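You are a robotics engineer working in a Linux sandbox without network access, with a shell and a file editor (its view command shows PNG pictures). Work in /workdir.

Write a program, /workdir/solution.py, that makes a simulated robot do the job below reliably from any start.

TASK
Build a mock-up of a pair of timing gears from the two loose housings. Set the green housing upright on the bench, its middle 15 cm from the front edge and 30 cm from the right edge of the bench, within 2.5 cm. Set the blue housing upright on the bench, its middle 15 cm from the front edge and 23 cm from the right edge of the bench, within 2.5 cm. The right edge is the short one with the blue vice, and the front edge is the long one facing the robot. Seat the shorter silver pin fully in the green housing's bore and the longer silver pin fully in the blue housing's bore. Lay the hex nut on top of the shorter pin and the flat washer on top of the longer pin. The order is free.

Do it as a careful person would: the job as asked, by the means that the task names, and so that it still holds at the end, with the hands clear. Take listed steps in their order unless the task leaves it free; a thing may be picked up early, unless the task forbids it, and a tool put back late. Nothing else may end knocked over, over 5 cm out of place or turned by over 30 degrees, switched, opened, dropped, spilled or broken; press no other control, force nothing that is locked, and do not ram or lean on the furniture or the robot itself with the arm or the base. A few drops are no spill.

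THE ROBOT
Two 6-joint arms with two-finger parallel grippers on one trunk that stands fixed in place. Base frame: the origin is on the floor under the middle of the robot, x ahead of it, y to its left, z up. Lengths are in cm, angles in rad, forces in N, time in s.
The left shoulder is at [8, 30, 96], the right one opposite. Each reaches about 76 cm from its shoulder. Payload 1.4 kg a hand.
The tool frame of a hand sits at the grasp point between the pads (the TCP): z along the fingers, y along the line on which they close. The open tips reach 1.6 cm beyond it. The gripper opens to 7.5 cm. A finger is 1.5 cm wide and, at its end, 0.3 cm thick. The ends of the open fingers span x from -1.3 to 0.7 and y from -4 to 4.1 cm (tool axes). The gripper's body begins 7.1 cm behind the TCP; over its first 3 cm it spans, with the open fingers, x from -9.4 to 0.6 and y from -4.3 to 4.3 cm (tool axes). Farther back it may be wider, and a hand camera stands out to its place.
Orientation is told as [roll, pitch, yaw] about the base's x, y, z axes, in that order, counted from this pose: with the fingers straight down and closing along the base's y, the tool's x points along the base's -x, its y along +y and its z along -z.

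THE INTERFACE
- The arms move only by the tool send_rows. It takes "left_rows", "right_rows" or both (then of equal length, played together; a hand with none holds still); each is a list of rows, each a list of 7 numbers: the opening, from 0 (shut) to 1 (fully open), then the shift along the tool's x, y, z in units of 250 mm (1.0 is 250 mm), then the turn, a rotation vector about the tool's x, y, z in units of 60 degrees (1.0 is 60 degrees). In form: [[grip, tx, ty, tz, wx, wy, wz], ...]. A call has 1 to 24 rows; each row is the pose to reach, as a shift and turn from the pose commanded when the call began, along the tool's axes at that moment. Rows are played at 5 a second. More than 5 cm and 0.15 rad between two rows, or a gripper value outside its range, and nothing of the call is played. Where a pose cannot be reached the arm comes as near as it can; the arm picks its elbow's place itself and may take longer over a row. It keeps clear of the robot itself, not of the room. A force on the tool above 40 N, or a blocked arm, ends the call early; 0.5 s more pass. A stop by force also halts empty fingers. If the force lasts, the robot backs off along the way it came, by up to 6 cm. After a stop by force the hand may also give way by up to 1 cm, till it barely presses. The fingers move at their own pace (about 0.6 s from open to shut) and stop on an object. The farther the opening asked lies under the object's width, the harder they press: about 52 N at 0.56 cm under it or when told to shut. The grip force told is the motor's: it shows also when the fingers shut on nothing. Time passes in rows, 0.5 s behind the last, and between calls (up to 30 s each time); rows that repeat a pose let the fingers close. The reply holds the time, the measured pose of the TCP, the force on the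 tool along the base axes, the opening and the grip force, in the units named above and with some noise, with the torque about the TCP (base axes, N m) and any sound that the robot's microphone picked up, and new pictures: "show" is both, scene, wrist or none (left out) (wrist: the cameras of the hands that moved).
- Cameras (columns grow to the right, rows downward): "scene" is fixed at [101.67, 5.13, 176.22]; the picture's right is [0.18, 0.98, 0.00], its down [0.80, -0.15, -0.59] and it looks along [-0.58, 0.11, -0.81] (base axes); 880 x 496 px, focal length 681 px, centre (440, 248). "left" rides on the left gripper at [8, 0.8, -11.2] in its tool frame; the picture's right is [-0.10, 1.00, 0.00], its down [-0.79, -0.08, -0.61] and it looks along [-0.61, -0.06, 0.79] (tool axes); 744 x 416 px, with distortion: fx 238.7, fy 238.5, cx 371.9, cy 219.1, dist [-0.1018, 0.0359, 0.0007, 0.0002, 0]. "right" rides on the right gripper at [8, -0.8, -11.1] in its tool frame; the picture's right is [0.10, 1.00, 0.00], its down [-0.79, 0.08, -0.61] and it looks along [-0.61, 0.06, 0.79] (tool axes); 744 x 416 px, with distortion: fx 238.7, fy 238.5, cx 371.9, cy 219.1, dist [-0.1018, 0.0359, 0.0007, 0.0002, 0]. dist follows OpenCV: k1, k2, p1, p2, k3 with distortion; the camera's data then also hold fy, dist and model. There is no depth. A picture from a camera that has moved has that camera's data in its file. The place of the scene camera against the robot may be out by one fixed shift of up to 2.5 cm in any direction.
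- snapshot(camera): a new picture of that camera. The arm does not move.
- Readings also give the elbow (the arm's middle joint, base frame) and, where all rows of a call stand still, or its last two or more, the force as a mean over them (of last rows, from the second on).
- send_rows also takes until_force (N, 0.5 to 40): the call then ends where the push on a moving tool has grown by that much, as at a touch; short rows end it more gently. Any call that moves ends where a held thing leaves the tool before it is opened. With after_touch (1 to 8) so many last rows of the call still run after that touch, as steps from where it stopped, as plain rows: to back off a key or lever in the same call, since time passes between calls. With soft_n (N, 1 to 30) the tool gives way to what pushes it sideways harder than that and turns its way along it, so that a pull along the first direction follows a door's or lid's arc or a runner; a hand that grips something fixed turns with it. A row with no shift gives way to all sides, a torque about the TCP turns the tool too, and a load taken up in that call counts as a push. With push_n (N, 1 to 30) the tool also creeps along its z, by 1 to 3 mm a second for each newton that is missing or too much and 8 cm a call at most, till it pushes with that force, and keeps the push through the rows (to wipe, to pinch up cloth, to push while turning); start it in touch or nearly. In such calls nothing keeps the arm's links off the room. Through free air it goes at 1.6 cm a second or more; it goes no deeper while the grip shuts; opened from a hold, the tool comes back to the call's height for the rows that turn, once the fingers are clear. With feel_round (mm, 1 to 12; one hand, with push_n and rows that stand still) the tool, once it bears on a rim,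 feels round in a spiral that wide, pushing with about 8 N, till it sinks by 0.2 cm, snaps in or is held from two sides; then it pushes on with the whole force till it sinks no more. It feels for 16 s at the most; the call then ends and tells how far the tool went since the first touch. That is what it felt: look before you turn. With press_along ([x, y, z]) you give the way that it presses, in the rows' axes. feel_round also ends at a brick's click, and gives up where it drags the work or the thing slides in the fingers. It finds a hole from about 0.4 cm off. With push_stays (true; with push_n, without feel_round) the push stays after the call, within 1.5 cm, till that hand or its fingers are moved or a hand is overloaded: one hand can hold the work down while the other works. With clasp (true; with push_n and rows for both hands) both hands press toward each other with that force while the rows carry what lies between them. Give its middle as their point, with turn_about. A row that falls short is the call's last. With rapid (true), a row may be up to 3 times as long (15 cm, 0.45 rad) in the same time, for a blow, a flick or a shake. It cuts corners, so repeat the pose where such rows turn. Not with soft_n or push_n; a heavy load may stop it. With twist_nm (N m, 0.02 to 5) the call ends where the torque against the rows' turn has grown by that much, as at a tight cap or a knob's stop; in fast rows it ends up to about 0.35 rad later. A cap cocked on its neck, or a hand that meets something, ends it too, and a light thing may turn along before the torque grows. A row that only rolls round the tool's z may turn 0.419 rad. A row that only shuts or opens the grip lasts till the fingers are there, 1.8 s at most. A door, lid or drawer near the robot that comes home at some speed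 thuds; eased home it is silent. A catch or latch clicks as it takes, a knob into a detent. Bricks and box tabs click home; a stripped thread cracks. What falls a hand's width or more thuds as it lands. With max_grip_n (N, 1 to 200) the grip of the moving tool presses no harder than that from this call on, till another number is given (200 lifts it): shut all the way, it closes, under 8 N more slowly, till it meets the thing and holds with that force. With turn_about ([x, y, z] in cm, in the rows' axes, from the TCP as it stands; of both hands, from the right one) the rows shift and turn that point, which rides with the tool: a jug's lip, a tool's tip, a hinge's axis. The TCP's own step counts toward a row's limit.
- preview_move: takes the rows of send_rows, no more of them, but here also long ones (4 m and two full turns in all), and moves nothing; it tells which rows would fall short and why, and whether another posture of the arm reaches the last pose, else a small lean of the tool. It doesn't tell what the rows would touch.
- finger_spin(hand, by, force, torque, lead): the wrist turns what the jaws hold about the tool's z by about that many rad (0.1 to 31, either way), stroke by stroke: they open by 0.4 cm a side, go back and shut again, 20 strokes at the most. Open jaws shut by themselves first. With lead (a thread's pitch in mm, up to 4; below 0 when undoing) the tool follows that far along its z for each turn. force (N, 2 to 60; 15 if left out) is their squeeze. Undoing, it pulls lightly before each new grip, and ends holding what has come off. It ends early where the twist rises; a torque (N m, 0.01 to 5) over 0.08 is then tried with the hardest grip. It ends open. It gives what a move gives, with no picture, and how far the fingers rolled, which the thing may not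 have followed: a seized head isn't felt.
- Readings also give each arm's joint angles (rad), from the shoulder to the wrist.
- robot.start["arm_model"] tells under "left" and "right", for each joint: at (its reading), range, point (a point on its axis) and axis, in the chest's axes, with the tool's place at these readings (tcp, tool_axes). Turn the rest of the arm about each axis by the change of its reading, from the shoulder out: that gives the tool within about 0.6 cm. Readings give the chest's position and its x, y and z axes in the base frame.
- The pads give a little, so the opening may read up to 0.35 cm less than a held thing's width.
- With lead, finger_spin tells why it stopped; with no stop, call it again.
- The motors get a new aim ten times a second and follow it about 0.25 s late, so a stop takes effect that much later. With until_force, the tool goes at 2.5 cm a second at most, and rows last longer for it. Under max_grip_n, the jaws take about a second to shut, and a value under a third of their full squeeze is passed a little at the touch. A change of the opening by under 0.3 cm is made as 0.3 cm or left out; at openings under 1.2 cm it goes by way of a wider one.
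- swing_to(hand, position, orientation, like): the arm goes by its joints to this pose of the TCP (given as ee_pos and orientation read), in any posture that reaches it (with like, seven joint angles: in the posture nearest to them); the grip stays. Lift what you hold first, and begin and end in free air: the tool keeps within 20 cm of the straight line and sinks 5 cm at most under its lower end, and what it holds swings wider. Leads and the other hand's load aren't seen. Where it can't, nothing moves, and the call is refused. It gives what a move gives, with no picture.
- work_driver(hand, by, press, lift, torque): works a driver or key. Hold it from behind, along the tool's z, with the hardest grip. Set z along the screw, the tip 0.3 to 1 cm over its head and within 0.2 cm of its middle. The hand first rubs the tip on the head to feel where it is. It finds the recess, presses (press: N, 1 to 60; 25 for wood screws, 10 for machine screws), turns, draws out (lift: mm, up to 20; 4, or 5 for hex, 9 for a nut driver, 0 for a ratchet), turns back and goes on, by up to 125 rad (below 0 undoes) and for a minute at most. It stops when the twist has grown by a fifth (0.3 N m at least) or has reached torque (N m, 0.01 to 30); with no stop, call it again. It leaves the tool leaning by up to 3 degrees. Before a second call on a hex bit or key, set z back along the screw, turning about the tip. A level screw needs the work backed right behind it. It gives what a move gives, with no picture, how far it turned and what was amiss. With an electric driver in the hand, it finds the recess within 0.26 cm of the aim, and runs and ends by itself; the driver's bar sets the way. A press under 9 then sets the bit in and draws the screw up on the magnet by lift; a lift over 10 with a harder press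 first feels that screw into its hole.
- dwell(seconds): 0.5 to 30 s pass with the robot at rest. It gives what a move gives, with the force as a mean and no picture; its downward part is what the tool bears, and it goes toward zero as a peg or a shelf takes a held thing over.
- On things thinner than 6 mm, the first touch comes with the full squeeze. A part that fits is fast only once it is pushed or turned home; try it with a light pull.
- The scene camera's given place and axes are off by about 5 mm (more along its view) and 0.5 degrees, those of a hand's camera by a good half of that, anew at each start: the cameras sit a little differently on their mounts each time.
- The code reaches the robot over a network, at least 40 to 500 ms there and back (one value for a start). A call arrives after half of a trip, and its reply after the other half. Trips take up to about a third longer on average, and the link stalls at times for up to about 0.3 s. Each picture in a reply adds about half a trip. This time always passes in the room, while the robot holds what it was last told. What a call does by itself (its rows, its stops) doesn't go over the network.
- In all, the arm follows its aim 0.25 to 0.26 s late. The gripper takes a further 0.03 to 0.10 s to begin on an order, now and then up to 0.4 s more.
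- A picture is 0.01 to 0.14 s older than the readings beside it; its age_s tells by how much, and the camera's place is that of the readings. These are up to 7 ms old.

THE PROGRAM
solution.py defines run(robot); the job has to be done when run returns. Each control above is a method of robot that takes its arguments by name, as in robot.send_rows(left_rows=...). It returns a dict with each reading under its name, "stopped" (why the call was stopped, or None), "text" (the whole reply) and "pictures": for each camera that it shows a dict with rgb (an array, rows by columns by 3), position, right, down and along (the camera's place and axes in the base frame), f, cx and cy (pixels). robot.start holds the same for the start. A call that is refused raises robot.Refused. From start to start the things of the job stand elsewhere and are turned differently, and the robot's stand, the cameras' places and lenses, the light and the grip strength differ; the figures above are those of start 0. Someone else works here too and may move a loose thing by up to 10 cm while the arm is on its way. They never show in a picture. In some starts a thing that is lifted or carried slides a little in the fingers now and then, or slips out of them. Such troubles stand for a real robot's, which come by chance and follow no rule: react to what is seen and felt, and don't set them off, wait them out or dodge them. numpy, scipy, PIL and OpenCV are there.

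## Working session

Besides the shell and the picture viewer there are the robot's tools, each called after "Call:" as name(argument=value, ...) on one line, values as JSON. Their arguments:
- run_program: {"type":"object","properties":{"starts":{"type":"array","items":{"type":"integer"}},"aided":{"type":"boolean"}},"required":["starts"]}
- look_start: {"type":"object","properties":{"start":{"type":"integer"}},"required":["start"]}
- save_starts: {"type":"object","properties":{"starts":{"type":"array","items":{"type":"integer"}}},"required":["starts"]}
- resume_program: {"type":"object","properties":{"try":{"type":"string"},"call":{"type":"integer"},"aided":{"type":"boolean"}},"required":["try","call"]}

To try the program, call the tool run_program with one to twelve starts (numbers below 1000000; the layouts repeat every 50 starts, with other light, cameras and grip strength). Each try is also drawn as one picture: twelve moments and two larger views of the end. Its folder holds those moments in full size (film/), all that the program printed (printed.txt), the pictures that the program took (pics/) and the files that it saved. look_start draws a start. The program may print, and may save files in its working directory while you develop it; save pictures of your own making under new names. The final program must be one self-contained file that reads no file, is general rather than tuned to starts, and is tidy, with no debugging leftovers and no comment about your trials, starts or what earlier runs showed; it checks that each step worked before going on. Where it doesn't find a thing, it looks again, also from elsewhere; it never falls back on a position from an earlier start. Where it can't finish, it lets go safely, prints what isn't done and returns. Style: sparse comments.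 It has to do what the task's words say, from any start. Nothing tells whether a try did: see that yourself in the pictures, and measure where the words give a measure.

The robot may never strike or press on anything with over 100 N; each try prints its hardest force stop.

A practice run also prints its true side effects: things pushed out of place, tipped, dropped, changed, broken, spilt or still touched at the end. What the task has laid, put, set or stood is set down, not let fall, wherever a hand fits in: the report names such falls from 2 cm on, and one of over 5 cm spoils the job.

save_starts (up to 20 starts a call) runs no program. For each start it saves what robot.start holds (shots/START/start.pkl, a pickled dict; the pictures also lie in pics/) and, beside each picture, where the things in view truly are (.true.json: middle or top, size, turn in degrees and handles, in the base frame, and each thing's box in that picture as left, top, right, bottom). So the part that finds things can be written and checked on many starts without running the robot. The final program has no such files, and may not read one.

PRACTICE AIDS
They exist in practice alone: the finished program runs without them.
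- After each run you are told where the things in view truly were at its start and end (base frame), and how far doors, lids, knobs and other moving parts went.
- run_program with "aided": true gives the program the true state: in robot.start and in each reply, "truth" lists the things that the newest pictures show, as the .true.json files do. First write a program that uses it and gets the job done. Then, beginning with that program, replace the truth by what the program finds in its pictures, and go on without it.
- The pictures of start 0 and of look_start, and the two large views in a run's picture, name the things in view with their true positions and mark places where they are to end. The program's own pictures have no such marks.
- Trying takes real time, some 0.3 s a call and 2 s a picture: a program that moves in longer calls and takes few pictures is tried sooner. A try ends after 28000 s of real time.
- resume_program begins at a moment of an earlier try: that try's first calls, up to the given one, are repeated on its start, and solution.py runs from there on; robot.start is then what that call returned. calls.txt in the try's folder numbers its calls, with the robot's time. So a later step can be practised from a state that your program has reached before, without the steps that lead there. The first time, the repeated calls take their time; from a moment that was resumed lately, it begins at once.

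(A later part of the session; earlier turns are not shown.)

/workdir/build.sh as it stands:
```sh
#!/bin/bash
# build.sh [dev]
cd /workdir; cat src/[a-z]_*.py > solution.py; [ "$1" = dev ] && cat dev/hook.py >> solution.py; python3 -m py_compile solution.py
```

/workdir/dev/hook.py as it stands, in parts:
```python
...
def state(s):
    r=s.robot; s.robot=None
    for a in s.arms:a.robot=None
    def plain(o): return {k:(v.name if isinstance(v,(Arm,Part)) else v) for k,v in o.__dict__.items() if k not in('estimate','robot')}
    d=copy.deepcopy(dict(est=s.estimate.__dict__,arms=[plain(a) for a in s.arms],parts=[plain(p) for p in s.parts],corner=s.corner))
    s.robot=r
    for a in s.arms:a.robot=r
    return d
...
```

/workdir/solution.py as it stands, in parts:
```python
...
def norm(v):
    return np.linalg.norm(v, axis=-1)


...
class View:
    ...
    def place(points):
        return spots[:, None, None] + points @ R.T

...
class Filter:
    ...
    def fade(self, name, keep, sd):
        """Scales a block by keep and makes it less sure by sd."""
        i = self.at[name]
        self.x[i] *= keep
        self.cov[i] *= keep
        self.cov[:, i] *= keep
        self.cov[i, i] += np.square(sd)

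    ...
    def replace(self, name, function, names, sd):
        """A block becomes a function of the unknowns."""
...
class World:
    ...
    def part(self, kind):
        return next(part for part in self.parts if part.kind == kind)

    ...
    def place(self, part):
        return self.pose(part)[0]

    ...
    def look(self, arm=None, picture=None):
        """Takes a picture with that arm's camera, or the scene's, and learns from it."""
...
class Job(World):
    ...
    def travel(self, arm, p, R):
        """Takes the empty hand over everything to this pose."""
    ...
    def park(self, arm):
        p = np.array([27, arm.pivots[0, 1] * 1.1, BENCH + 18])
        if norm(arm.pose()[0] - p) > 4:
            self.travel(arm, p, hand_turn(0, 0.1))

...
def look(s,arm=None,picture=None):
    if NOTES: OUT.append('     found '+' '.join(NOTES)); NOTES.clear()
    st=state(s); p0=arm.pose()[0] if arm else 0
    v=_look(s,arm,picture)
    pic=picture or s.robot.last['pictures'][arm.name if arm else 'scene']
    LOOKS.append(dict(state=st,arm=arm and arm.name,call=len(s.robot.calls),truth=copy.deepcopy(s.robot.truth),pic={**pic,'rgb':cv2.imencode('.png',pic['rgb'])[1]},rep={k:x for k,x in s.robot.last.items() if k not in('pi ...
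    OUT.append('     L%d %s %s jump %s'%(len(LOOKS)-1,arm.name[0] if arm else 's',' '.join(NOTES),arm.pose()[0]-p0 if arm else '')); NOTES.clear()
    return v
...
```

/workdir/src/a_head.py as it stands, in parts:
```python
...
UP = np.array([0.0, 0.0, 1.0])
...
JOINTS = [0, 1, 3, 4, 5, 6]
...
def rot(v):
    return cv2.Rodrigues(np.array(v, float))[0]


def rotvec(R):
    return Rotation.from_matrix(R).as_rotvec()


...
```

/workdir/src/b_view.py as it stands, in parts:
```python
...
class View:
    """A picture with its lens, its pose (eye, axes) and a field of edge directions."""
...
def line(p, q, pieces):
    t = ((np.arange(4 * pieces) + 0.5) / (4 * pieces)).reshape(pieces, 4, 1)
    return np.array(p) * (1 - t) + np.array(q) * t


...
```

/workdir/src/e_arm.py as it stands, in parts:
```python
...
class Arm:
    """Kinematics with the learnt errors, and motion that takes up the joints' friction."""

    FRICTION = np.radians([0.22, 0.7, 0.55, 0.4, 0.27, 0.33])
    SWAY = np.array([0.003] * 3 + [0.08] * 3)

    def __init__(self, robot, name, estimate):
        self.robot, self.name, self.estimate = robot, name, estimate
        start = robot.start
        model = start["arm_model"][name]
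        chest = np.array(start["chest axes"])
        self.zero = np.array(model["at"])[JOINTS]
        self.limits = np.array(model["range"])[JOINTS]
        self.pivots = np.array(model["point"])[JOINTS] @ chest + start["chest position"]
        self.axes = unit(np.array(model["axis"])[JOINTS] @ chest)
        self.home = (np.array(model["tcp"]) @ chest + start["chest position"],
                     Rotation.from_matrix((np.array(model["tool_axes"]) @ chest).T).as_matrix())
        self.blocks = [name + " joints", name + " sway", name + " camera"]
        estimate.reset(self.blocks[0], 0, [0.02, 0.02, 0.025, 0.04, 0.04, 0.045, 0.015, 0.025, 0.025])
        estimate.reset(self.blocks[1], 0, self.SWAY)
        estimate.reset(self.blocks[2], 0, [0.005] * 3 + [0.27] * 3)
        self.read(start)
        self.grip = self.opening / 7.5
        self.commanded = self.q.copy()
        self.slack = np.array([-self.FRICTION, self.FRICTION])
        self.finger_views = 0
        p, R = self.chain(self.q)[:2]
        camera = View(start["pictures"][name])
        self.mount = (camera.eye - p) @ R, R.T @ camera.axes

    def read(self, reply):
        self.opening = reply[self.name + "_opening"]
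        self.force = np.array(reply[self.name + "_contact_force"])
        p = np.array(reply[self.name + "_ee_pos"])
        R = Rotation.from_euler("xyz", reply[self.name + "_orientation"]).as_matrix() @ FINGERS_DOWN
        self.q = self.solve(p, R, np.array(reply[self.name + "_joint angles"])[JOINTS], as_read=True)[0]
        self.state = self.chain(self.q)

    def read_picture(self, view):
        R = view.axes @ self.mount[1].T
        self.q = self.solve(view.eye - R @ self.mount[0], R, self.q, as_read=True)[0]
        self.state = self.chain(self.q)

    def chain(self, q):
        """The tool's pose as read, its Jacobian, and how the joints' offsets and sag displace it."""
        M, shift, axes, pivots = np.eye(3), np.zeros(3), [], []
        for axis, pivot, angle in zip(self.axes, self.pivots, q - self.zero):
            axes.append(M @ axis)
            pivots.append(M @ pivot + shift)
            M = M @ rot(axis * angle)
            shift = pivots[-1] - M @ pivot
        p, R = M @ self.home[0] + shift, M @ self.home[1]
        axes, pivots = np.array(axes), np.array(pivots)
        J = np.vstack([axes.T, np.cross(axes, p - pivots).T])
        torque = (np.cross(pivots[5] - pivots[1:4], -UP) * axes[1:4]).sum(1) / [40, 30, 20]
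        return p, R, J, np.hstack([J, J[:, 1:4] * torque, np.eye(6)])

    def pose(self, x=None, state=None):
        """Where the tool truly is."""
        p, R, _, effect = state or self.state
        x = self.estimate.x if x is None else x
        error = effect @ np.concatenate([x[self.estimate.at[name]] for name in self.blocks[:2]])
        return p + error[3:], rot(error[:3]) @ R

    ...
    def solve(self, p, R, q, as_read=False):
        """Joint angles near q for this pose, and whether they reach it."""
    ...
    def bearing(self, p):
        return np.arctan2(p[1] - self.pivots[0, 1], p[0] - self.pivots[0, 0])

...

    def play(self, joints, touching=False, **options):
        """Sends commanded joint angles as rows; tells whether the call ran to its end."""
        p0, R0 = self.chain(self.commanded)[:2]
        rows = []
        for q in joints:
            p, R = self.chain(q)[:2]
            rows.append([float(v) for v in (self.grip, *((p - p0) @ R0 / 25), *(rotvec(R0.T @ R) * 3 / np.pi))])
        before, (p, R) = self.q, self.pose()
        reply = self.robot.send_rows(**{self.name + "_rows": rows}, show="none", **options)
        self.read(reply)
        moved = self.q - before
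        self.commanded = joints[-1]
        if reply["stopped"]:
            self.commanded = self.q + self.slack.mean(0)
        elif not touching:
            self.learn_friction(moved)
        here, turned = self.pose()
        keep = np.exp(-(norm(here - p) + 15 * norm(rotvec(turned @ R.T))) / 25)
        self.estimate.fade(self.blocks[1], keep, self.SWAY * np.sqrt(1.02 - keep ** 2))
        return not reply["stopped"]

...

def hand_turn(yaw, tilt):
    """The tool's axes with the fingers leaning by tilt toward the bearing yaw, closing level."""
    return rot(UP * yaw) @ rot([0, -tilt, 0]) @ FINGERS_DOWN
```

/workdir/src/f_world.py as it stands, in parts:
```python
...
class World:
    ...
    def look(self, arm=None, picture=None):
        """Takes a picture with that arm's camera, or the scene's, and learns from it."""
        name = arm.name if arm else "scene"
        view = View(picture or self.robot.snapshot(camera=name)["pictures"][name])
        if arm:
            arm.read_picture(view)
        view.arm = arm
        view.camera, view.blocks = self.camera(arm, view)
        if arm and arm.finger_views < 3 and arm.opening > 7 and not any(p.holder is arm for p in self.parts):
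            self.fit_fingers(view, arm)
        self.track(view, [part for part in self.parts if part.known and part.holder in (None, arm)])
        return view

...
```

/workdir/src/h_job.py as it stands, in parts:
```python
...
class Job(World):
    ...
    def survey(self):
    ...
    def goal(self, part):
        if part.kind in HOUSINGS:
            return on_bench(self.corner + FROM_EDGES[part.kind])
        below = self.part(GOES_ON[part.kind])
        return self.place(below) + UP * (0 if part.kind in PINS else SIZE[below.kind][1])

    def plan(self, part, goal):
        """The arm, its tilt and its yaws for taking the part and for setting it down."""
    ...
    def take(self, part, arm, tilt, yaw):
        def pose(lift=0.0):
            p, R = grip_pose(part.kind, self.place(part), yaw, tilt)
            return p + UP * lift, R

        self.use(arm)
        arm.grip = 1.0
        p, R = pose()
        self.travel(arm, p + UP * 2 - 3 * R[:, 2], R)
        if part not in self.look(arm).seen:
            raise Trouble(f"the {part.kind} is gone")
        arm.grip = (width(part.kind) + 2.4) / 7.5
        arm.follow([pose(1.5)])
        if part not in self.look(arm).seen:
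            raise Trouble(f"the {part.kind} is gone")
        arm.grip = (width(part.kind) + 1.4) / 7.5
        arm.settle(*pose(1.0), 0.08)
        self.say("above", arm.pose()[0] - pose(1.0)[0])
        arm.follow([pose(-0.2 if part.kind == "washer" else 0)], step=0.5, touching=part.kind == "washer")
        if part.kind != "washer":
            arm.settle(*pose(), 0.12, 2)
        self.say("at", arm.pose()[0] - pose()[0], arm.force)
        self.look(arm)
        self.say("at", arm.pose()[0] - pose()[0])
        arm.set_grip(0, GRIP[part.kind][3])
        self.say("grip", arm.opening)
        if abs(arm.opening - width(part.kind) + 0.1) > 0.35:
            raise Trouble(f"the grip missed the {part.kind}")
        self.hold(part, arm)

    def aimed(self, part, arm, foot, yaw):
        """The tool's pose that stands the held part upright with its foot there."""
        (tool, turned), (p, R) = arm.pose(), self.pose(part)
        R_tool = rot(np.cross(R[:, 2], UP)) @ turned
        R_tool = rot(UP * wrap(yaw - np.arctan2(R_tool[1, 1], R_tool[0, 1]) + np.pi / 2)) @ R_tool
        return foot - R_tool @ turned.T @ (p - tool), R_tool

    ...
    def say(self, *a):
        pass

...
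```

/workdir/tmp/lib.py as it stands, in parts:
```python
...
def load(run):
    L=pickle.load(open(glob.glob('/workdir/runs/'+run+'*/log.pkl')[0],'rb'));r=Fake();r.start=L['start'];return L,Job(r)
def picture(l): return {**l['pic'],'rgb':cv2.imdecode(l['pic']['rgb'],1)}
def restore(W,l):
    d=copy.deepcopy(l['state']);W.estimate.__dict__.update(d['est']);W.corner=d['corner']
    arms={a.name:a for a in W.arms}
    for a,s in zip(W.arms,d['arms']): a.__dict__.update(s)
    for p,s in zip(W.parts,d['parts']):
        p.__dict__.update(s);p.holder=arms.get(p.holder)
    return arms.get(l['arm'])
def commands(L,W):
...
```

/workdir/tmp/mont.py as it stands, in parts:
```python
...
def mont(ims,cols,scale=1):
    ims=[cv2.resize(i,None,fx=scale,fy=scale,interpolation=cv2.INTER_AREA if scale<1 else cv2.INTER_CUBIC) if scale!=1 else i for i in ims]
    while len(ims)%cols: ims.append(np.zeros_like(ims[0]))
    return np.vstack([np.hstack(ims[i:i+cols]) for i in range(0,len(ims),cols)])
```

Call:
run_program(starts=[13], aided=true)

```text
start 13: the program ran to its end; ended at 106 s after 127 calls; force stops 0; side effects: none; picture: runs/008_start13/film.png
truly, at the start (base frame, cm): spare bearing housing middle [47.8, 10.0, 83.0], turned 10.0 degrees; right bench top top [51.0, 29.0, 82.0], turned -90.0 degrees; chipped bearing housing middle [48.1, -15.2, 83.1], turned -7.0 degrees; short aluminium pin middle [54.4, 12.8, 84.4], turned -27.0 degrees; bore top [47.8, 10.0, 82.0], turned 30.0 degrees; aluminium pin middle [58.0, -5.5, 84.8], turned -95.0 degrees; bore top [48.1, -15.2, 82.0], turned -19.0 degrees; nut middle [42.3, -5.7, 82.4], turned 98.0 degrees; washer middle [46.3, -0.7, 82.1], turned -99.0 degrees
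truly, at the end (base frame, cm): spare bearing housing middle [47.8, 10.0, 83.0], turned 10.0 degrees; right bench top top [51.0, 29.0, 82.0], turned -90.0 degrees; chipped bearing housing middle [48.1, -15.2, 83.1], turned -7.0 degrees; short aluminium pin middle [54.4, 12.8, 84.4], turned -27.0 degrees; bore top [47.8, 10.0, 82.0], turned 30.0 degrees; aluminium pin middle [58.0, -5.5, 84.8], turned -95.0 degrees; bore top [48.1, -15.2, 82.0], turned -19.0 degrees; nut middle [42.3, -5.7, 82.4], turned 98.0 degrees; washer middle [46.3, -0.7, 82.1], turned -99.0 degrees; sponge middle [69.0, 8.0, 83.6]; spray bottle middle [81.0, -6.0, 95.5], turned -70.0 degrees; vice jaw middle [75.0, -28.7, 88.4], slid to 0.0 (shut 0.0, open 8.0); parts scale tare button middle [66.4, 20.5, 83.9], slid to -0.0 (shut 0.0, open 0.2); lab beaker middle [83.0, 8.0, 86.7], turned -90.0 degrees; vice screw bar middle [75.0, -37.5, 86.6], turned to 0.0 degrees (shut 0.0, open 200.0); parts scale middle [75.0, 26.0, 82.9], turned -90.0 degrees
truly, parts that move: parts scale tare button slides from 0 (shut) to 2 (open) mm: -0 at the start, -0 to -0 on the way, -0 at the end; vice jaw slides from 0 (shut) to 80 (open) mm: 0 at the start, 0 to 0 on the way, 0 at the end; vice screw bar turns from 0 (shut) to 200 (open) degrees: 0 at the start, 0 to 0 on the way, 0 at the end
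75, in go
    def go(ps,tag): a.play([Q(p) for p in ps]);robot.calls[-1][1]['tag']=tag
                    ~~~~~~^^^^^^^^^^^^^^^^^^^^
  File "solution.py", line 515, in play
    reply = self.robot.send_rows(**{self.name + "_rows": rows}, show="none", **options)
  File "solution.py", line 1117, in call
    rep=getattr(s.r,name)(**kw); s.take(rep)
           ~~~~~~~~~~~~^^
Refused: row 2 steps farther than a row can; nothing moved

calls 126 looks 0 cpu 1
```

```bash
cd /workdir; cat > tmp/plot.py <<'E'
import cv2,numpy as np
def panel(series,w=430,h=300,title='',lines=True):
    im=np.full((h,w,3),255,np.uint8);X=np.concatenate([s[0] for s in series]);Y=np.concatenate([s[1] for s in series])
    x0,x1,y0,y1=X.min(),X.max()+1e-9,Y.min(),Y.max()+1e-9
    f=lambda x,y:(int(40+(x-x0)/(x1-x0)*(w-50)),int(h-20-(y-y0)/(y1-y0)*(h-40)))
    def ticks(a,b):
        s=10**np.floor(np.log10((b-a)/3));s*=1 if (b-a)/s<8 else 2 if (b-a)/s<16 else 5
        return np.arange(np.ceil(a/s)*s,b,s)
    for t in ticks(x0,x1): cv2.line(im,f(t,y0),f(t,y1),(225,)*3);cv2.putText(im,'%g'%round(t,6),(f(t,y0)[0]-8,h-5),0,.35,(0,0,0))
    for t in ticks(y0,y1): cv2.line(im,f(x0,t),f(x1,t),(225,)*3);cv2.putText(im,'%g'%round(t,6),(2,f(x0,t)[1]+3),0,.35,(0,0,0))
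    for s,c in zip(series,[(200,0,0),(0,0,220),(0,150,0),(160,0,160),(0,140,220),(0,0,0)]*9):
        P=[f(*p) for p in zip(*s)]
        if lines: cv2.polylines(im,[np.array(P)],False,c,1,cv2.LINE_AA)
        for p in P: cv2.circle(im,p,2,c,-1)
    cv2.putText(im,title,(45,14),0,.45,(0,0,0));return im
E
python3 - <<'E'
exec(open('tmp/lib.py').read());sys.path.insert(0,'tmp');from plot import *;from mont import mont
L,W=load('008');C=[c for c in commands(L,W) if 'tag' in c['kw']];a=W.arms[0]
p0=np.array([50,-8,93.]);yaw=a.bearing(p0);B=rot(UP*yaw)
I=np.arange(len(C));q0=C[0]['Q'][-1]
Qc=np.degrees([c['Q'][-1]-q0 for c in C]);Qr=np.degrees([c['q']-q0 for c in C])
Pc=np.array([(a.chain(c['Q'][-1])[0]-p0)@B for c in C]);Pr=np.array([(a.chain(c['q'])[0]-p0)@B for c in C])
ims=[panel([(I,Qc[:,j]),(I,Qr[:,j])],700,260,'j%d'%j) for j in(0,1,2,3)]+[panel([(I,Pc[:,j]),(I,Pr[:,j])],700,260,'rsz'[j]) for j in range(3)]+[panel([(I,Qc[:,j]),(I,Qr[:,j])],700,260,'j%d'%j) for j in(5,)]
cv2.imwrite('tmp/a.png',mont(ims,2))
E
```

```text
(no output)
```

View /workdir/tmp/a.png

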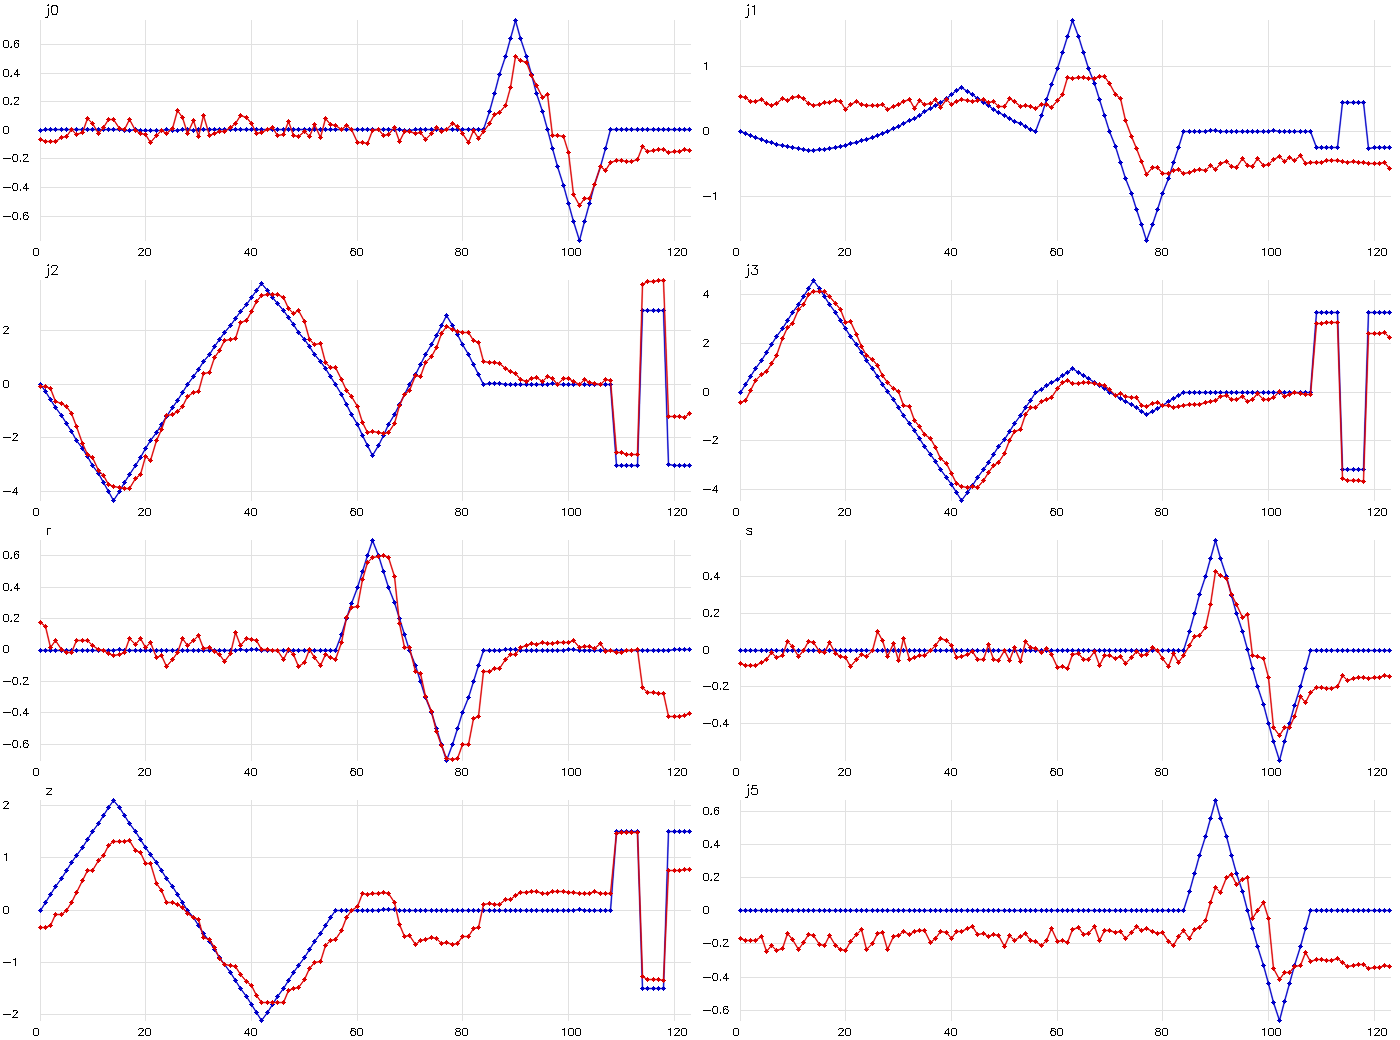

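```bash
cd /workdir; python3 - <<'E'
exec(open('tmp/lib.py').read());sys.path.insert(0,'tmp');from plot import *;from mont import mont
L,W=load('008');C=[c for c in commands(L,W) if 'tag' in c['kw']];a=W.arms[0]
I=np.arange(len(C));q0=C[0]['Q'][-1]
Qc=np.degrees([c['Q'][-1]-q0 for c in C]);Qr=np.degrees([c['q']-q0 for c in C]);Qj=np.degrees([np.array(c['rep']['right_joint angles'])[JOINTS]-q0 for c in C])
ims=[panel([(I,Qr[:,j]-Qc[:,j]),(I,Qj[:,j]-Qc[:,j])],700,230,'j%d read-cmd: pose(blue) joints(red)'%j) for j in range(6)]
cv2.imwrite('tmp/a.png',mont(ims,2))
print([c['rep']['right_joint angles'][0] for c in C[:40]])
print([c['rep']['left_ee_pos'] for c in C[:12]])
print([c['rep']['left_joint angles'][:2] for c in C[:12]])
L,W=load('007')
for l in L['looks'][6:30]:
    a=restore(W,l);p,R=a.state[:2];a.read_picture(View(picture(l)));print((a.state[0]-p),np.degrees(rotvec(a.state[1]@R.T)),end=' | ')
E
```

```text
[0.463, 0.461, 0.463, 0.463, 0.463, 0.463, 0.464, 0.463, 0.464, 0.464, 0.464, 0.463, 0.464, 0.464, 0.464, 0.463, 0.463, 0.464, 0.463, 0.463, 0.463, 0.463, 0.463, 0.463, 0.463, 0.464, 0.466, 0.464, 0.463, 0.464, 0.463, 0.464, 0.463, 0.463, 0.463, 0.463, 0.464, 0.464, 0.464, 0.464]
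[[26.9, 33.1, 99.55], [26.9, 33.1, 99.54], [26.9, 33.1, 99.54], [26.9, 33.1, 99.54], [26.9, 33.1, 99.54], [26.9, 33.1, 99.54], [26.9, 33.1, 99.53], [26.9, 33.1, 99.53], [26.9, 33.1, 99.53], [26.9, 33.1, 99.53], [26.9, 33.1, 99.53], [26.9, 33.1, 99.52]]
[[-0.127, -0.145], [-0.127, -0.145], [-0.127, -0.143], [-0.127, -0.143], [-0.127, -0.143], [-0.127, -0.143], [-0.127, -0.143], [-0.127, -0.143], [-0.127, -0.143], [-0.127, -0.143], [-0.127, -0.143], [-0.127, -0.143]]
[-0.04 -0.02  0.  ] [-0.03  0.06  0.1 ] | [-0.04  0.02  0.  ] [0.07 0.03 0.1 ] | [-0.04 -0.02  0.01] [0.04 0.06 0.03] | [-0.03  0.03 -0.02] [0.07 0.03 0.13] | [-0.04 -0.    0.03] [0.03 0.01 0.1 ] | [-0.05  0.    0.  ] [-0.04  0.04  0.04] | [-0.02 -0.01 -0.01] [0.02 0.02 0.08] | [-0.05 -0.   -0.01] [-0.02  0.07  0.02] | [-0.04  0.01 -0.02] [0.07 0.08 0.04] | [-0.05 -0.01  0.03] [ 0.03 -0.12 -0.02] | [-0.01 -0.02  0.04] [ 0.02 -0.1   0.02] | [-0.06 -0.02  0.03] [-0.07 -0.09 -0.03] | [-0.02 -0.03  0.01] [ 0.01 -0.03 -0.06] | [-0.05 -0.02  0.04] [-0.06 -0.15 -0.05] | [-0.02 -0.03  0.05] [-0.07 -0.05 -0.04] | [-0.02  0.   -0.01] [-0.03 -0.06  0.01] | [-0.03 -0.03  0.01] [-0.04 -0.13 -0.03] | [-0.04 -0.02  0.05] [-0.01 -0.12  0.01] | [-0.06  0.02  0.  ] [0.04 0.05 0.18] | [-0.06 -0.02  0.02] [-0.02  0.03  0.08] | [-0.07 -0.01  0.  ] [0.01 0.03 0.09] | [-0.05 -0.   -0.05] [0.03 0.04 0.09] | [-0.05  0.03  0.02] [-0.03 -0.01  0.05] | [-0.07  0.01  0.  ] [-0.05  0.02  0.14] | 
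```

View /workdir/tmp/a.png

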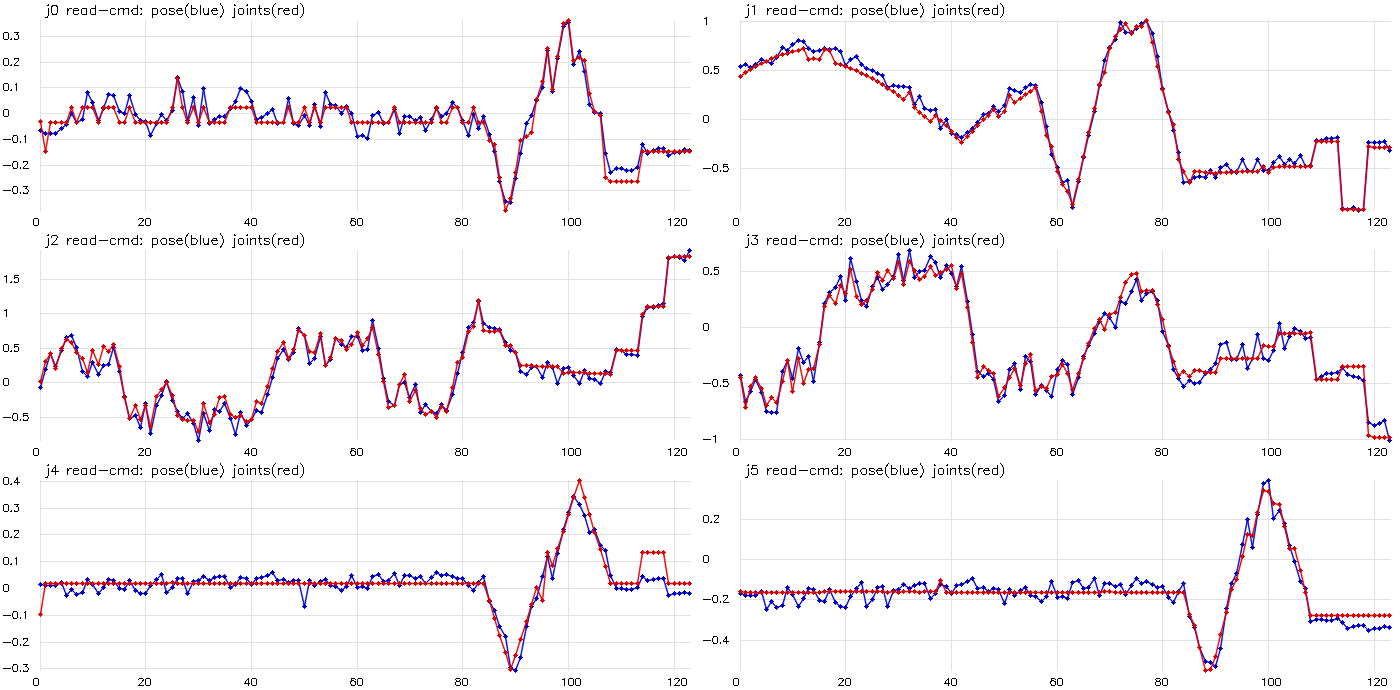

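```bash
cd /workdir; python3 - <<'E'
s=open('src/e_arm.py').read()
a=s.index('    def read_picture');b=s.index('    def chain')
s=s[:a]+s[b:];open('src/e_arm.py','w').write(s)
s=open('src/f_world.py').read()
s=s.replace('''        if arm:
            arm.read_picture(view)
''','');open('src/f_world.py','w').write(s)
E
cat > dev/exp1.py <<'E'

def _run(robot):
    W=Job(robot);a=W.arms[0];rng=np.random.default_rng(0)
    W.park(W.arms[1])
    p0=np.array([50,-8,94.]);yaw=a.bearing(p0);R=hand_turn(yaw,np.radians(32))
    W.travel(a,p0,R)
    out=np.array([np.cos(yaw),np.sin(yaw),0]);side=np.cross(UP,out)
    def Q(p): return a.solve(p,R,a.q,as_read=True)[0]
    def go(ps,tag): a.play([Q(p) for p in ps]);robot.calls[-1][1]['tag']=tag
    def goq(qs,tag): a.play(qs);robot.calls[-1][1]['tag']=tag
    go([p0]*2,'0');q=Q(p0)
    D=[out*rng.uniform(-3,1)+side*rng.uniform(-3,3)+UP*rng.uniform(-2,2) for k in range(10)]
    def away(d): go([p0+d*.33,p0+d*.66,p0+d],'away')
    for d in D:
        away(d);go([p0+d*t for t in (.66,.33,0,0)],'fast')
        go([p0+side*.02*(-1)**i for i in range(10)]+[p0],'fast+tiny')
        away(d);go([p0+d*(1-t)**2.5 for t in np.arange(1,13)/12],'ease')
        go([p0+side*.1*(-1)**i for i in range(10)]+[p0],'ease+1mm')
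        away(d);go([p0+d*t for t in (.66,.33,0,0)],'fast')
        goq([q+Arm.FRICTION*2.2*(1-i/18)*(-1)**i for i in range(19)]+[q],'dither')
        away(d);go([p0+d*t for t in (.66,.33,0,0)],'fast')
        goq([q+Arm.FRICTION*2.2*(1-(i//2)/11)*(-1)**(i//2) for i in range(23)]+[q],'dither2')
        away(d);go([p0+d*(1-t)+UP*2*t for t in (.33,.66,1)]+[p0+UP*z for z in np.arange(2,-.01,-.125)],'down')
E
./build.sh dev; cat dev/exp1.py >> solution.py
```

```text
(no output)
```

Call:
run_program(starts=[13], aided=false)

```text
start 13: the program ran to its end; ended at 342 s after 143 calls; force stops 0; side effects: none; picture: runs/009_start13/film.png
truly, at the start (base frame, cm): spare bearing housing middle [47.8, 10.0, 83.0], turned 10.0 degrees; right bench top top [51.0, 29.0, 82.0], turned -90.0 degrees; chipped bearing housing middle [48.1, -15.2, 83.1], turned -7.0 degrees; short aluminium pin middle [54.4, 12.8, 84.4], turned -27.0 degrees; bore top [47.8, 10.0, 82.0], turned 30.0 degrees; aluminium pin middle [58.0, -5.5, 84.8], turned -95.0 degrees; bore top [48.1, -15.2, 82.0], turned -19.0 degrees; nut middle [42.3, -5.7, 82.4], turned 98.0 degrees; washer middle [46.3, -0.7, 82.1], turned -99.0 degrees
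truly, at the end (base frame, cm): spare bearing housing middle [47.8, 10.0, 83.0], turned 10.0 degrees; right bench top top [51.0, 29.0, 82.0], turned -90.0 degrees; chipped bearing housing middle [48.1, -15.2, 83.1], turned -7.0 degrees; short aluminium pin middle [54.4, 12.8, 84.4], turned -27.0 degrees; bore top [47.8, 10.0, 82.0], turned 30.0 degrees; aluminium pin middle [58.0, -5.5, 84.8], turned -95.0 degrees; bore top [48.1, -15.2, 82.0], turned -19.0 degrees; nut middle [42.3, -5.7, 82.4], turned 98.0 degrees; washer middle [46.3, -0.7, 82.1], turned -99.0 degrees; sponge middle [69.0, 8.0, 83.6]; spray bottle middle [81.0, -6.0, 95.5], turned -70.0 degrees; vice jaw middle [75.0, -28.7, 88.4], slid to 0.0 (shut 0.0, open 8.0); parts scale tare button middle [66.4, 20.5, 83.9], slid to -0.0 (shut 0.0, open 0.2); lab beaker middle [83.0, 8.0, 86.7], turned -90.0 degrees; vice screw bar middle [75.0, -37.5, 86.6], turned to 0.0 degrees (shut 0.0, open 200.0); parts scale middle [75.0, 26.0, 82.9], turned -90.0 degrees
truly, parts that move: parts scale tare button slides from 0 (shut) to 2 (open) mm: -0 at the start, -0 to -0 on the way, -0 at the end; vice jaw slides from 0 (shut) to 80 (open) mm: 0 at the start, 0 to 0 on the way, 0 at the end; vice screw bar turns from 0 (shut) to 200 (open) degrees: 0 at the start, 0 to 0 on the way, 0 at the end
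calls 143 looks 0 cpu 1
```

```bash
cd /workdir; python3 - <<'E'
exec(open('tmp/lib.py').read())
L,W=load('009');C=[c for c in commands(L,W) if 'tag' in c['kw']];a=W.arms[0]
p0=np.array([50,-8,94.]);yaw=a.bearing(p0);B=rot(UP*yaw)
for tag in('fast','fast+tiny','ease','ease+1mm','dither','dither2','down'):
    S=[c for c in C if c['kw']['tag']==tag]
    E=np.array([np.r_[(a.chain(c['q'])[0]-p0)@B*10,np.degrees(c['q']-c['Q'][-1])] for c in S])
    print('%-10s'%tag,'mean',E.mean(0),'sd',E.std(0))
    if tag in('down','dither2','ease'):print(E)
E
```

```text
fast       mean [-1.32 -0.22 -0.73  0.04 -0.16  0.35 -0.05  0.22  0.12] sd [1.53 1.47 4.58 0.22 0.67 0.58 0.47 0.27 0.31]
fast+tiny  mean [-0.91 -0.57  0.02 -0.   -0.11  0.12  0.11  0.22  0.08] sd [0.86 0.97 3.88 0.15 0.53 0.29 0.27 0.22 0.26]
ease       mean [-0.51 -0.26  0.27  0.03 -0.03 -0.04  0.17  0.21  0.11] sd [0.83 1.14 4.66 0.17 0.58 0.41 0.39 0.22 0.28]
[[-0.36 -0.94 -2.6  -0.12  0.16  0.28 -0.24 -0.07 -0.12]
 [-2.06  0.36  1.8   0.14 -0.34  0.03  0.51  0.39  0.35]
 [-1.7   0.85  2.2   0.25 -0.52  0.32  0.12  0.56  0.44]
 [-0.45  0.89 -8.6   0.19  0.85  0.37 -0.39  0.35  0.39]
 [-0.9  -1.56 -3.2  -0.2   0.51 -0.3   0.51 -0.17 -0.48]
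 [-0.36 -0.94  3.9  -0.06 -0.6   0.2  -0.08  0.17  0.08]
 [-0.36 -1.39  3.3  -0.06 -0.59  0.32 -0.21  0.31  0.03]
 [ 0.45  0.67  4.1   0.15 -0.41 -0.13  0.06  0.28  0.26]
 [ 0.85 -1.88  7.   -0.2  -0.37 -0.85  0.74 -0.   -0.18]
 [-0.23  1.34 -5.2   0.23  0.98 -0.66  0.69  0.32  0.33]]
ease+1mm   mean [-0.24 -0.55  0.31 -0.01  0.02 -0.13  0.19  0.18  0.06] sd [0.79 0.44 3.9  0.09 0.49 0.3  0.25 0.19 0.2 ]
dither     mean [-0.67  0.03 -1.12  0.04  0.08  0.06  0.1   0.12  0.08] sd [0.81 0.55 1.72 0.07 0.23 0.32 0.23 0.08 0.09]
dither2    mean [-0.69 -0.54 -1.3  -0.03  0.1   0.05  0.11  0.09  0.  ] sd [0.99 0.66 2.26 0.09 0.29 0.39 0.22 0.11 0.14]
[[ 0.98 -0.49 -2.2  -0.07  0.67 -0.68  0.43 -0.04 -0.07]
 [-0.63 -0.8  -3.3  -0.09  0.37  0.02  0.1   0.04  0.06]
 [-2.01 -0.45 -3.1  -0.01 -0.07  0.68 -0.24  0.13  0.03]
 [-0.31  0.04  2.7   0.08 -0.31 -0.07  0.18  0.2  -0.04]
 [-1.34  0.45 -1.7   0.05 -0.1   0.46 -0.16 -0.01 -0.02]
 [-1.34 -0.45 -2.   -0.    0.28 -0.18  0.5   0.16  0.08]
 [-1.07 -1.25 -0.4  -0.09 -0.16  0.31 -0.06  0.21  0.16]
 [-0.58 -1.39  0.2  -0.12 -0.06  0.02  0.13  0.13  0.03]
 [-1.7   0.4  -5.    0.11  0.36  0.34  0.02  0.22  0.18]
 [ 1.07 -1.43  1.8  -0.17  0.04 -0.4   0.16 -0.11 -0.35]]
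down       mean [-0.1  -0.33  3.4   0.02 -0.14 -0.55  0.63  0.19  0.08] sd [0.65 0.84 3.6  0.16 0.41 0.26 0.14 0.3  0.25]
[[-0.54 -0.63 -0.3  -0.15  0.33 -0.6   0.76 -0.29 -0.19]
 [-0.4   0.09  7.2   0.15 -0.67 -0.45  0.64  0.51  0.36]
 [-0.45 -0.    6.2   0.08 -0.56 -0.42  0.61  0.3   0.29]
 [-0.36 -0.04 -0.8   0.16  0.33 -0.47  0.57  0.53  0.22]
 [-0.13 -0.94  0.4  -0.2   0.3  -0.69  0.76 -0.35 -0.28]
 [ 1.43  0.4   6.7   0.18 -0.17 -1.11  0.86  0.47  0.28]
 [ 0.58 -1.52  5.8  -0.15 -0.31 -0.72  0.66  0.02 -0.23]
 [-0.63  0.98  4.7   0.19 -0.52 -0.16  0.38  0.3   0.29]
 [ 0.31 -1.83  6.8  -0.18 -0.5  -0.62  0.63  0.07 -0.16]
 [-0.81  0.18 -2.7   0.12  0.42 -0.23  0.42  0.34  0.19]]
```

```bash
cd /workdir; python3 - <<'E'
s=open('src/e_arm.py').read()
a=s.index('    def play(');b=s.index('def hand_turn')
s=s[:a]+'''    def play(self, joints, **options):
        """Sends commanded joint angles as rows; tells whether they ran to their end."""
        for first in range(0, len(joints), 24):
            rows, some = [], joints[first:first + 24]
            p0, R0 = self.chain(self.commanded)[:2]
            for q in some:
                p, R = self.chain(q)[:2]
                rows.append([float(v) for v in (self.grip, *((p - p0) @ R0 / 25), *(rotvec(R0.T @ R) * 3 / np.pi))])
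            p, R = self.pose()
            reply = self.robot.send_rows(**{self.name + "_rows": rows}, show="none", **options)
            self.read(reply)
            self.commanded = self.q if reply["stopped"] else some[-1]
            here, turned = self.pose()
            keep = np.exp(-(norm(here - p) + 15 * norm(rotvec(turned @ R.T))) / 15 - 0.08)
            self.estimate.fade(self.blocks[1], keep, self.SWAY * np.sqrt(1 - keep ** 2))
            if reply["stopped"]:
                return False
        return True

    def joint_path(self, poses, step):
        (p0, R0), path = self.pose(), [self.q]
        for p, R in poses:
            turn = rotvec(R @ R0.T)
            count = int(max(norm(p - p0) / step, norm(turn) / min(0.11, step * 0.06))) + 1
            for t in np.arange(1, count + 1) / count:
                path.append(self.solve(p0 + t * (p - p0), rot(t * turn) @ R0, path[-1])[0])
            p0, R0 = p, R
        return np.array(path[1:])

    def follow(self, poses, step=2.5):
        """Moves the tool through these true poses, by about step cm a row, and eases to a stop."""
        path = np.vstack([self.commanded, self.joint_path(poses, step) + self.sag])
        ease = path[-1] + np.outer([0.4, 0.15, 0.04, 0], path[-2] - path[-1])
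        done = self.play(np.vstack([path[1:-1], ease]))
        self.sag += 0.2 * (self.commanded - self.q - self.sag)
        return done

    def shift(self, poses, step=0.2):
        """Like follow, but as a change of the present command, so that the present lag stays allowed for."""
        return self.play(self.joint_path(poses, step) + self.commanded - self.q)

    def nudge(self, p, R):
        """A small correction that spares the shoulder, whose friction is the greatest."""
        here, turned = self.pose()
        weights = np.array([5, 5, 5, 1, 1, 1])
        miss, J = np.r_[rotvec(R @ turned.T), p - here] * weights, self.state[2] * weights[:, None]
        change = np.linalg.solve(J.T @ J + np.diag([1, 200, 1, 1, 1, 1]), J.T @ miss)
        return self.play(self.commanded + np.outer(np.linspace(0, 1, int(norm(miss) / 0.15) + 3)[1:], change))

    def settle(self, p, R, within, tries=5):
        """Corrects until the tool is that near p across, and twice that in height."""
        for _ in range(tries):
            if norm((self.pose()[0] - p) * [1, 1, 0.5]) < within:
                return True
            self.nudge(p, R)
        return False

    def set_grip(self, opening, force=200):
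        self.grip = float(np.clip(opening / 7.5, 0, 1))
        self.play([self.commanded] * (6 if force < 200 else 2), max_grip_n=force)


'''+s[b:]
s=s.replace('''        self.slack = np.array([-self.FRICTION, self.FRICTION])
''','''        self.sag = np.zeros(6)
''').replace('''    FRICTION = np.radians([0.22, 0.7, 0.55, 0.4, 0.27, 0.33])
''','').replace('SWAY = np.array([0.003] * 3 + [0.08] * 3)','SWAY = np.array([0.004] * 3 + [0.12] * 3)')
open('src/e_arm.py','w').write(s)
s=open('src/h_job.py').read()
s=s.replace('''        arm.settle(*pose(1.0), 0.08)
        self.say("above", arm.pose()[0] - pose(1.0)[0])
        arm.follow([pose(-0.2 if part.kind == "washer" else 0)], step=0.5, touching=part.kind == "washer")
        if part.kind != "washer":
            arm.settle(*pose(), 0.12, 2)
''','''        arm.shift([pose(0.4)])
        self.say("above", arm.pose()[0] - pose(0.4)[0])
        arm.settle(*pose(), 0.08)
''')
open('src/h_job.py','w').write(s)
E
cat > dev/exp2.py <<'E'

def _run(robot):
    W=Job(robot);W.survey();part=W.part('long');H=W.part('blue')
    arm,tilt,take,yaw=W.plan(part,W.goal(part));W.take(part,arm,tilt,take)
    rim=2.3;out=np.array([np.cos(yaw),np.sin(yaw),0]);side=np.cross(UP,out);B=rot(UP*yaw)
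    def pose(lift,d=np.zeros(3),lean=0):
        p,R=W.aimed(part,arm,W.goal(part)+UP*lift+d,yaw);foot=W.goal(part)+UP*lift+d
        L=rot(-side*lean);low=foot-out*1.25*np.sign(lean)
        return low+L@(p-low),L@R
    def rel(): return (W.place(part)-W.goal(part)-UP*rim)@B
    tool,turned=arm.pose();arm.follow([(tool+UP*4,turned),pose(rim+1.7),pose(rim+1.0)],1.2)
    offs=[(0,0),(.2,0),(-.2,0),(0,.2),(-.2,-.2),(.25,-.2)]
    for mode in('spiral','lean','feel'):
        for o in offs:
            d=out*o[0]+side*o[1]
            W.look(arm)
            if mode=='lean':
                arm.shift([pose(rim+.8,d-out*-.35,.17)],.3);n=len(robot.calls)
                arm.settle(*pose(rim+.3,d+out*.35,.17),.06)
                W.say(mode,o,'hover',rel(),len(robot.calls)-n)
                arm.shift([pose(rim-.3,d+out*.35,.17)],.15);W.say('   dip',rel())
                p,R=arm.pose();arm.shift([(p-out*.7-UP*.4,R)],.1);W.say('   swept',rel())
                arm.shift([pose(rim-1.0,d-out*.2,0)],.15);W.say('   upright',rel())
            else:
                n=len(robot.calls);arm.settle(*pose(rim+.35,d),.06);W.say(mode,o,'hover',rel(),len(robot.calls)-n)
                arm.shift([pose(rim-.6,d)],.12);W.say('   down',rel(),arm.force)
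                if rel()[2]>-.3:
                    if mode=='spiral':
                        p,R=arm.pose();t=np.arange(1,25)/24
                        arm.shift([(p+(out*np.cos(a)+side*np.sin(a)*1.3)*r,R) for a,r in zip(t*6*np.pi,.1+.35*t)]+[(p,R)],.45)
                    else:
                        p,R=arm.pose()
                        rep=robot.send_rows(**{arm.name+'_rows':[[0,0,0,0,0,0,0]]*4},push_n=5,feel_round=4,press_along=[float(v) for v in -UP@R],show='none')
                        arm.read(rep);arm.commanded=arm.q;W.say('   ',rep['stopped'],[l for l in rep['text'].split('\n') if not l.startswith(('left','right','chest'))])
                    W.say('   searched',rel(),arm.force)
            if rel()[2]<-.3:
                arm.shift([pose(-.3,rel()*[1,1,0]@B.T)],.25);W.say('   home',rel(),arm.force)
            p,R=arm.pose();arm.follow([(p+UP*(1.6-rel()[2]),R)],.5)
            W.estimate.fade(H.name,1,[.3,.3,0,0,0,.1]);W.estimate.fade(part.name,1,[.05,0,.05,0,.02,0]);W.estimate.fade(arm.blocks[1],0,arm.SWAY)
            arm.follow([pose(rim+1.0)],.5)
E
./build.sh dev; cat dev/exp2.py >> solution.py
```

```text
(no output)
```

Call:
run_program(starts=[13], aided=true)

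```text
start 13: the program ran to its end; ended at 452 s after 204 calls; force stops 0; side effects: spare pin is still touched; picture: runs/010_start13/film.png
truly, at the start (base frame, cm): spare bearing housing middle [47.8, 10.0, 83.0], turned 10.0 degrees; right bench top top [51.0, 29.0, 82.0], turned -90.0 degrees; chipped bearing housing middle [48.1, -15.2, 83.1], turned -7.0 degrees; short aluminium pin middle [54.4, 12.8, 84.4], turned -27.0 degrees; bore top [47.8, 10.0, 82.0], turned 30.0 degrees; aluminium pin middle [58.0, -5.5, 84.8], turned -95.0 degrees; bore top [48.1, -15.2, 82.0], turned -19.0 degrees; nut middle [42.3, -5.7, 82.4], turned 98.0 degrees; washer middle [46.3, -0.7, 82.1], turned -99.0 degrees
truly, at the end (base frame, cm): spare bearing housing middle [47.8, 10.0, 83.0], turned 10.0 degrees; right bench top top [51.0, 29.0, 82.0], turned -90.0 degrees; chipped bearing housing middle [45.7, -17.6, 83.1], turned -32.0 degrees; short aluminium pin middle [54.4, 12.8, 84.4], turned -27.0 degrees; bore top [47.8, 10.0, 82.0], turned 30.0 degrees; aluminium pin middle [46.2, -17.4, 88.8], turned -100.0 degrees; bore top [45.7, -17.6, 82.0], turned -44.0 degrees; nut middle [42.3, -5.7, 82.4], turned 98.0 degrees; washer middle [46.3, -0.7, 82.1], turned -99.0 degrees; vice jaw middle [75.0, -28.7, 88.4], slid to 0.0 (shut 0.0, open 8.0); sponge middle [69.0, 8.0, 83.6]; vice screw bar middle [75.0, -37.5, 86.6], turned to 0.0 degrees (shut 0.0, open 200.0); spray bottle middle [81.0, -6.0, 95.5], turned -70.0 degrees; parts scale tare button middle [66.4, 20.5, 83.9], slid to -0.0 (shut 0.0, open 0.2)
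truly, parts that move: parts scale tare button slides from 0 (shut) to 2 (open) mm: -0 at the start, -0 to -0 on the way, -0 at the end; vice jaw slides from 0 (shut) to 80 (open) mm: 0 at the start, 0 to 0 on the way, 0 at the end; vice screw bar turns from 0 (shut) to 200 (open) degrees: 0 at the start, 0 to 0 on the way, 0 at the end; spray bottle trigger turns from 0 (shut) to 20 (open) degrees: -0 at the start, -0 to -0 on the way, -0 at the end
calls 204 looks 27 cpu 19
```

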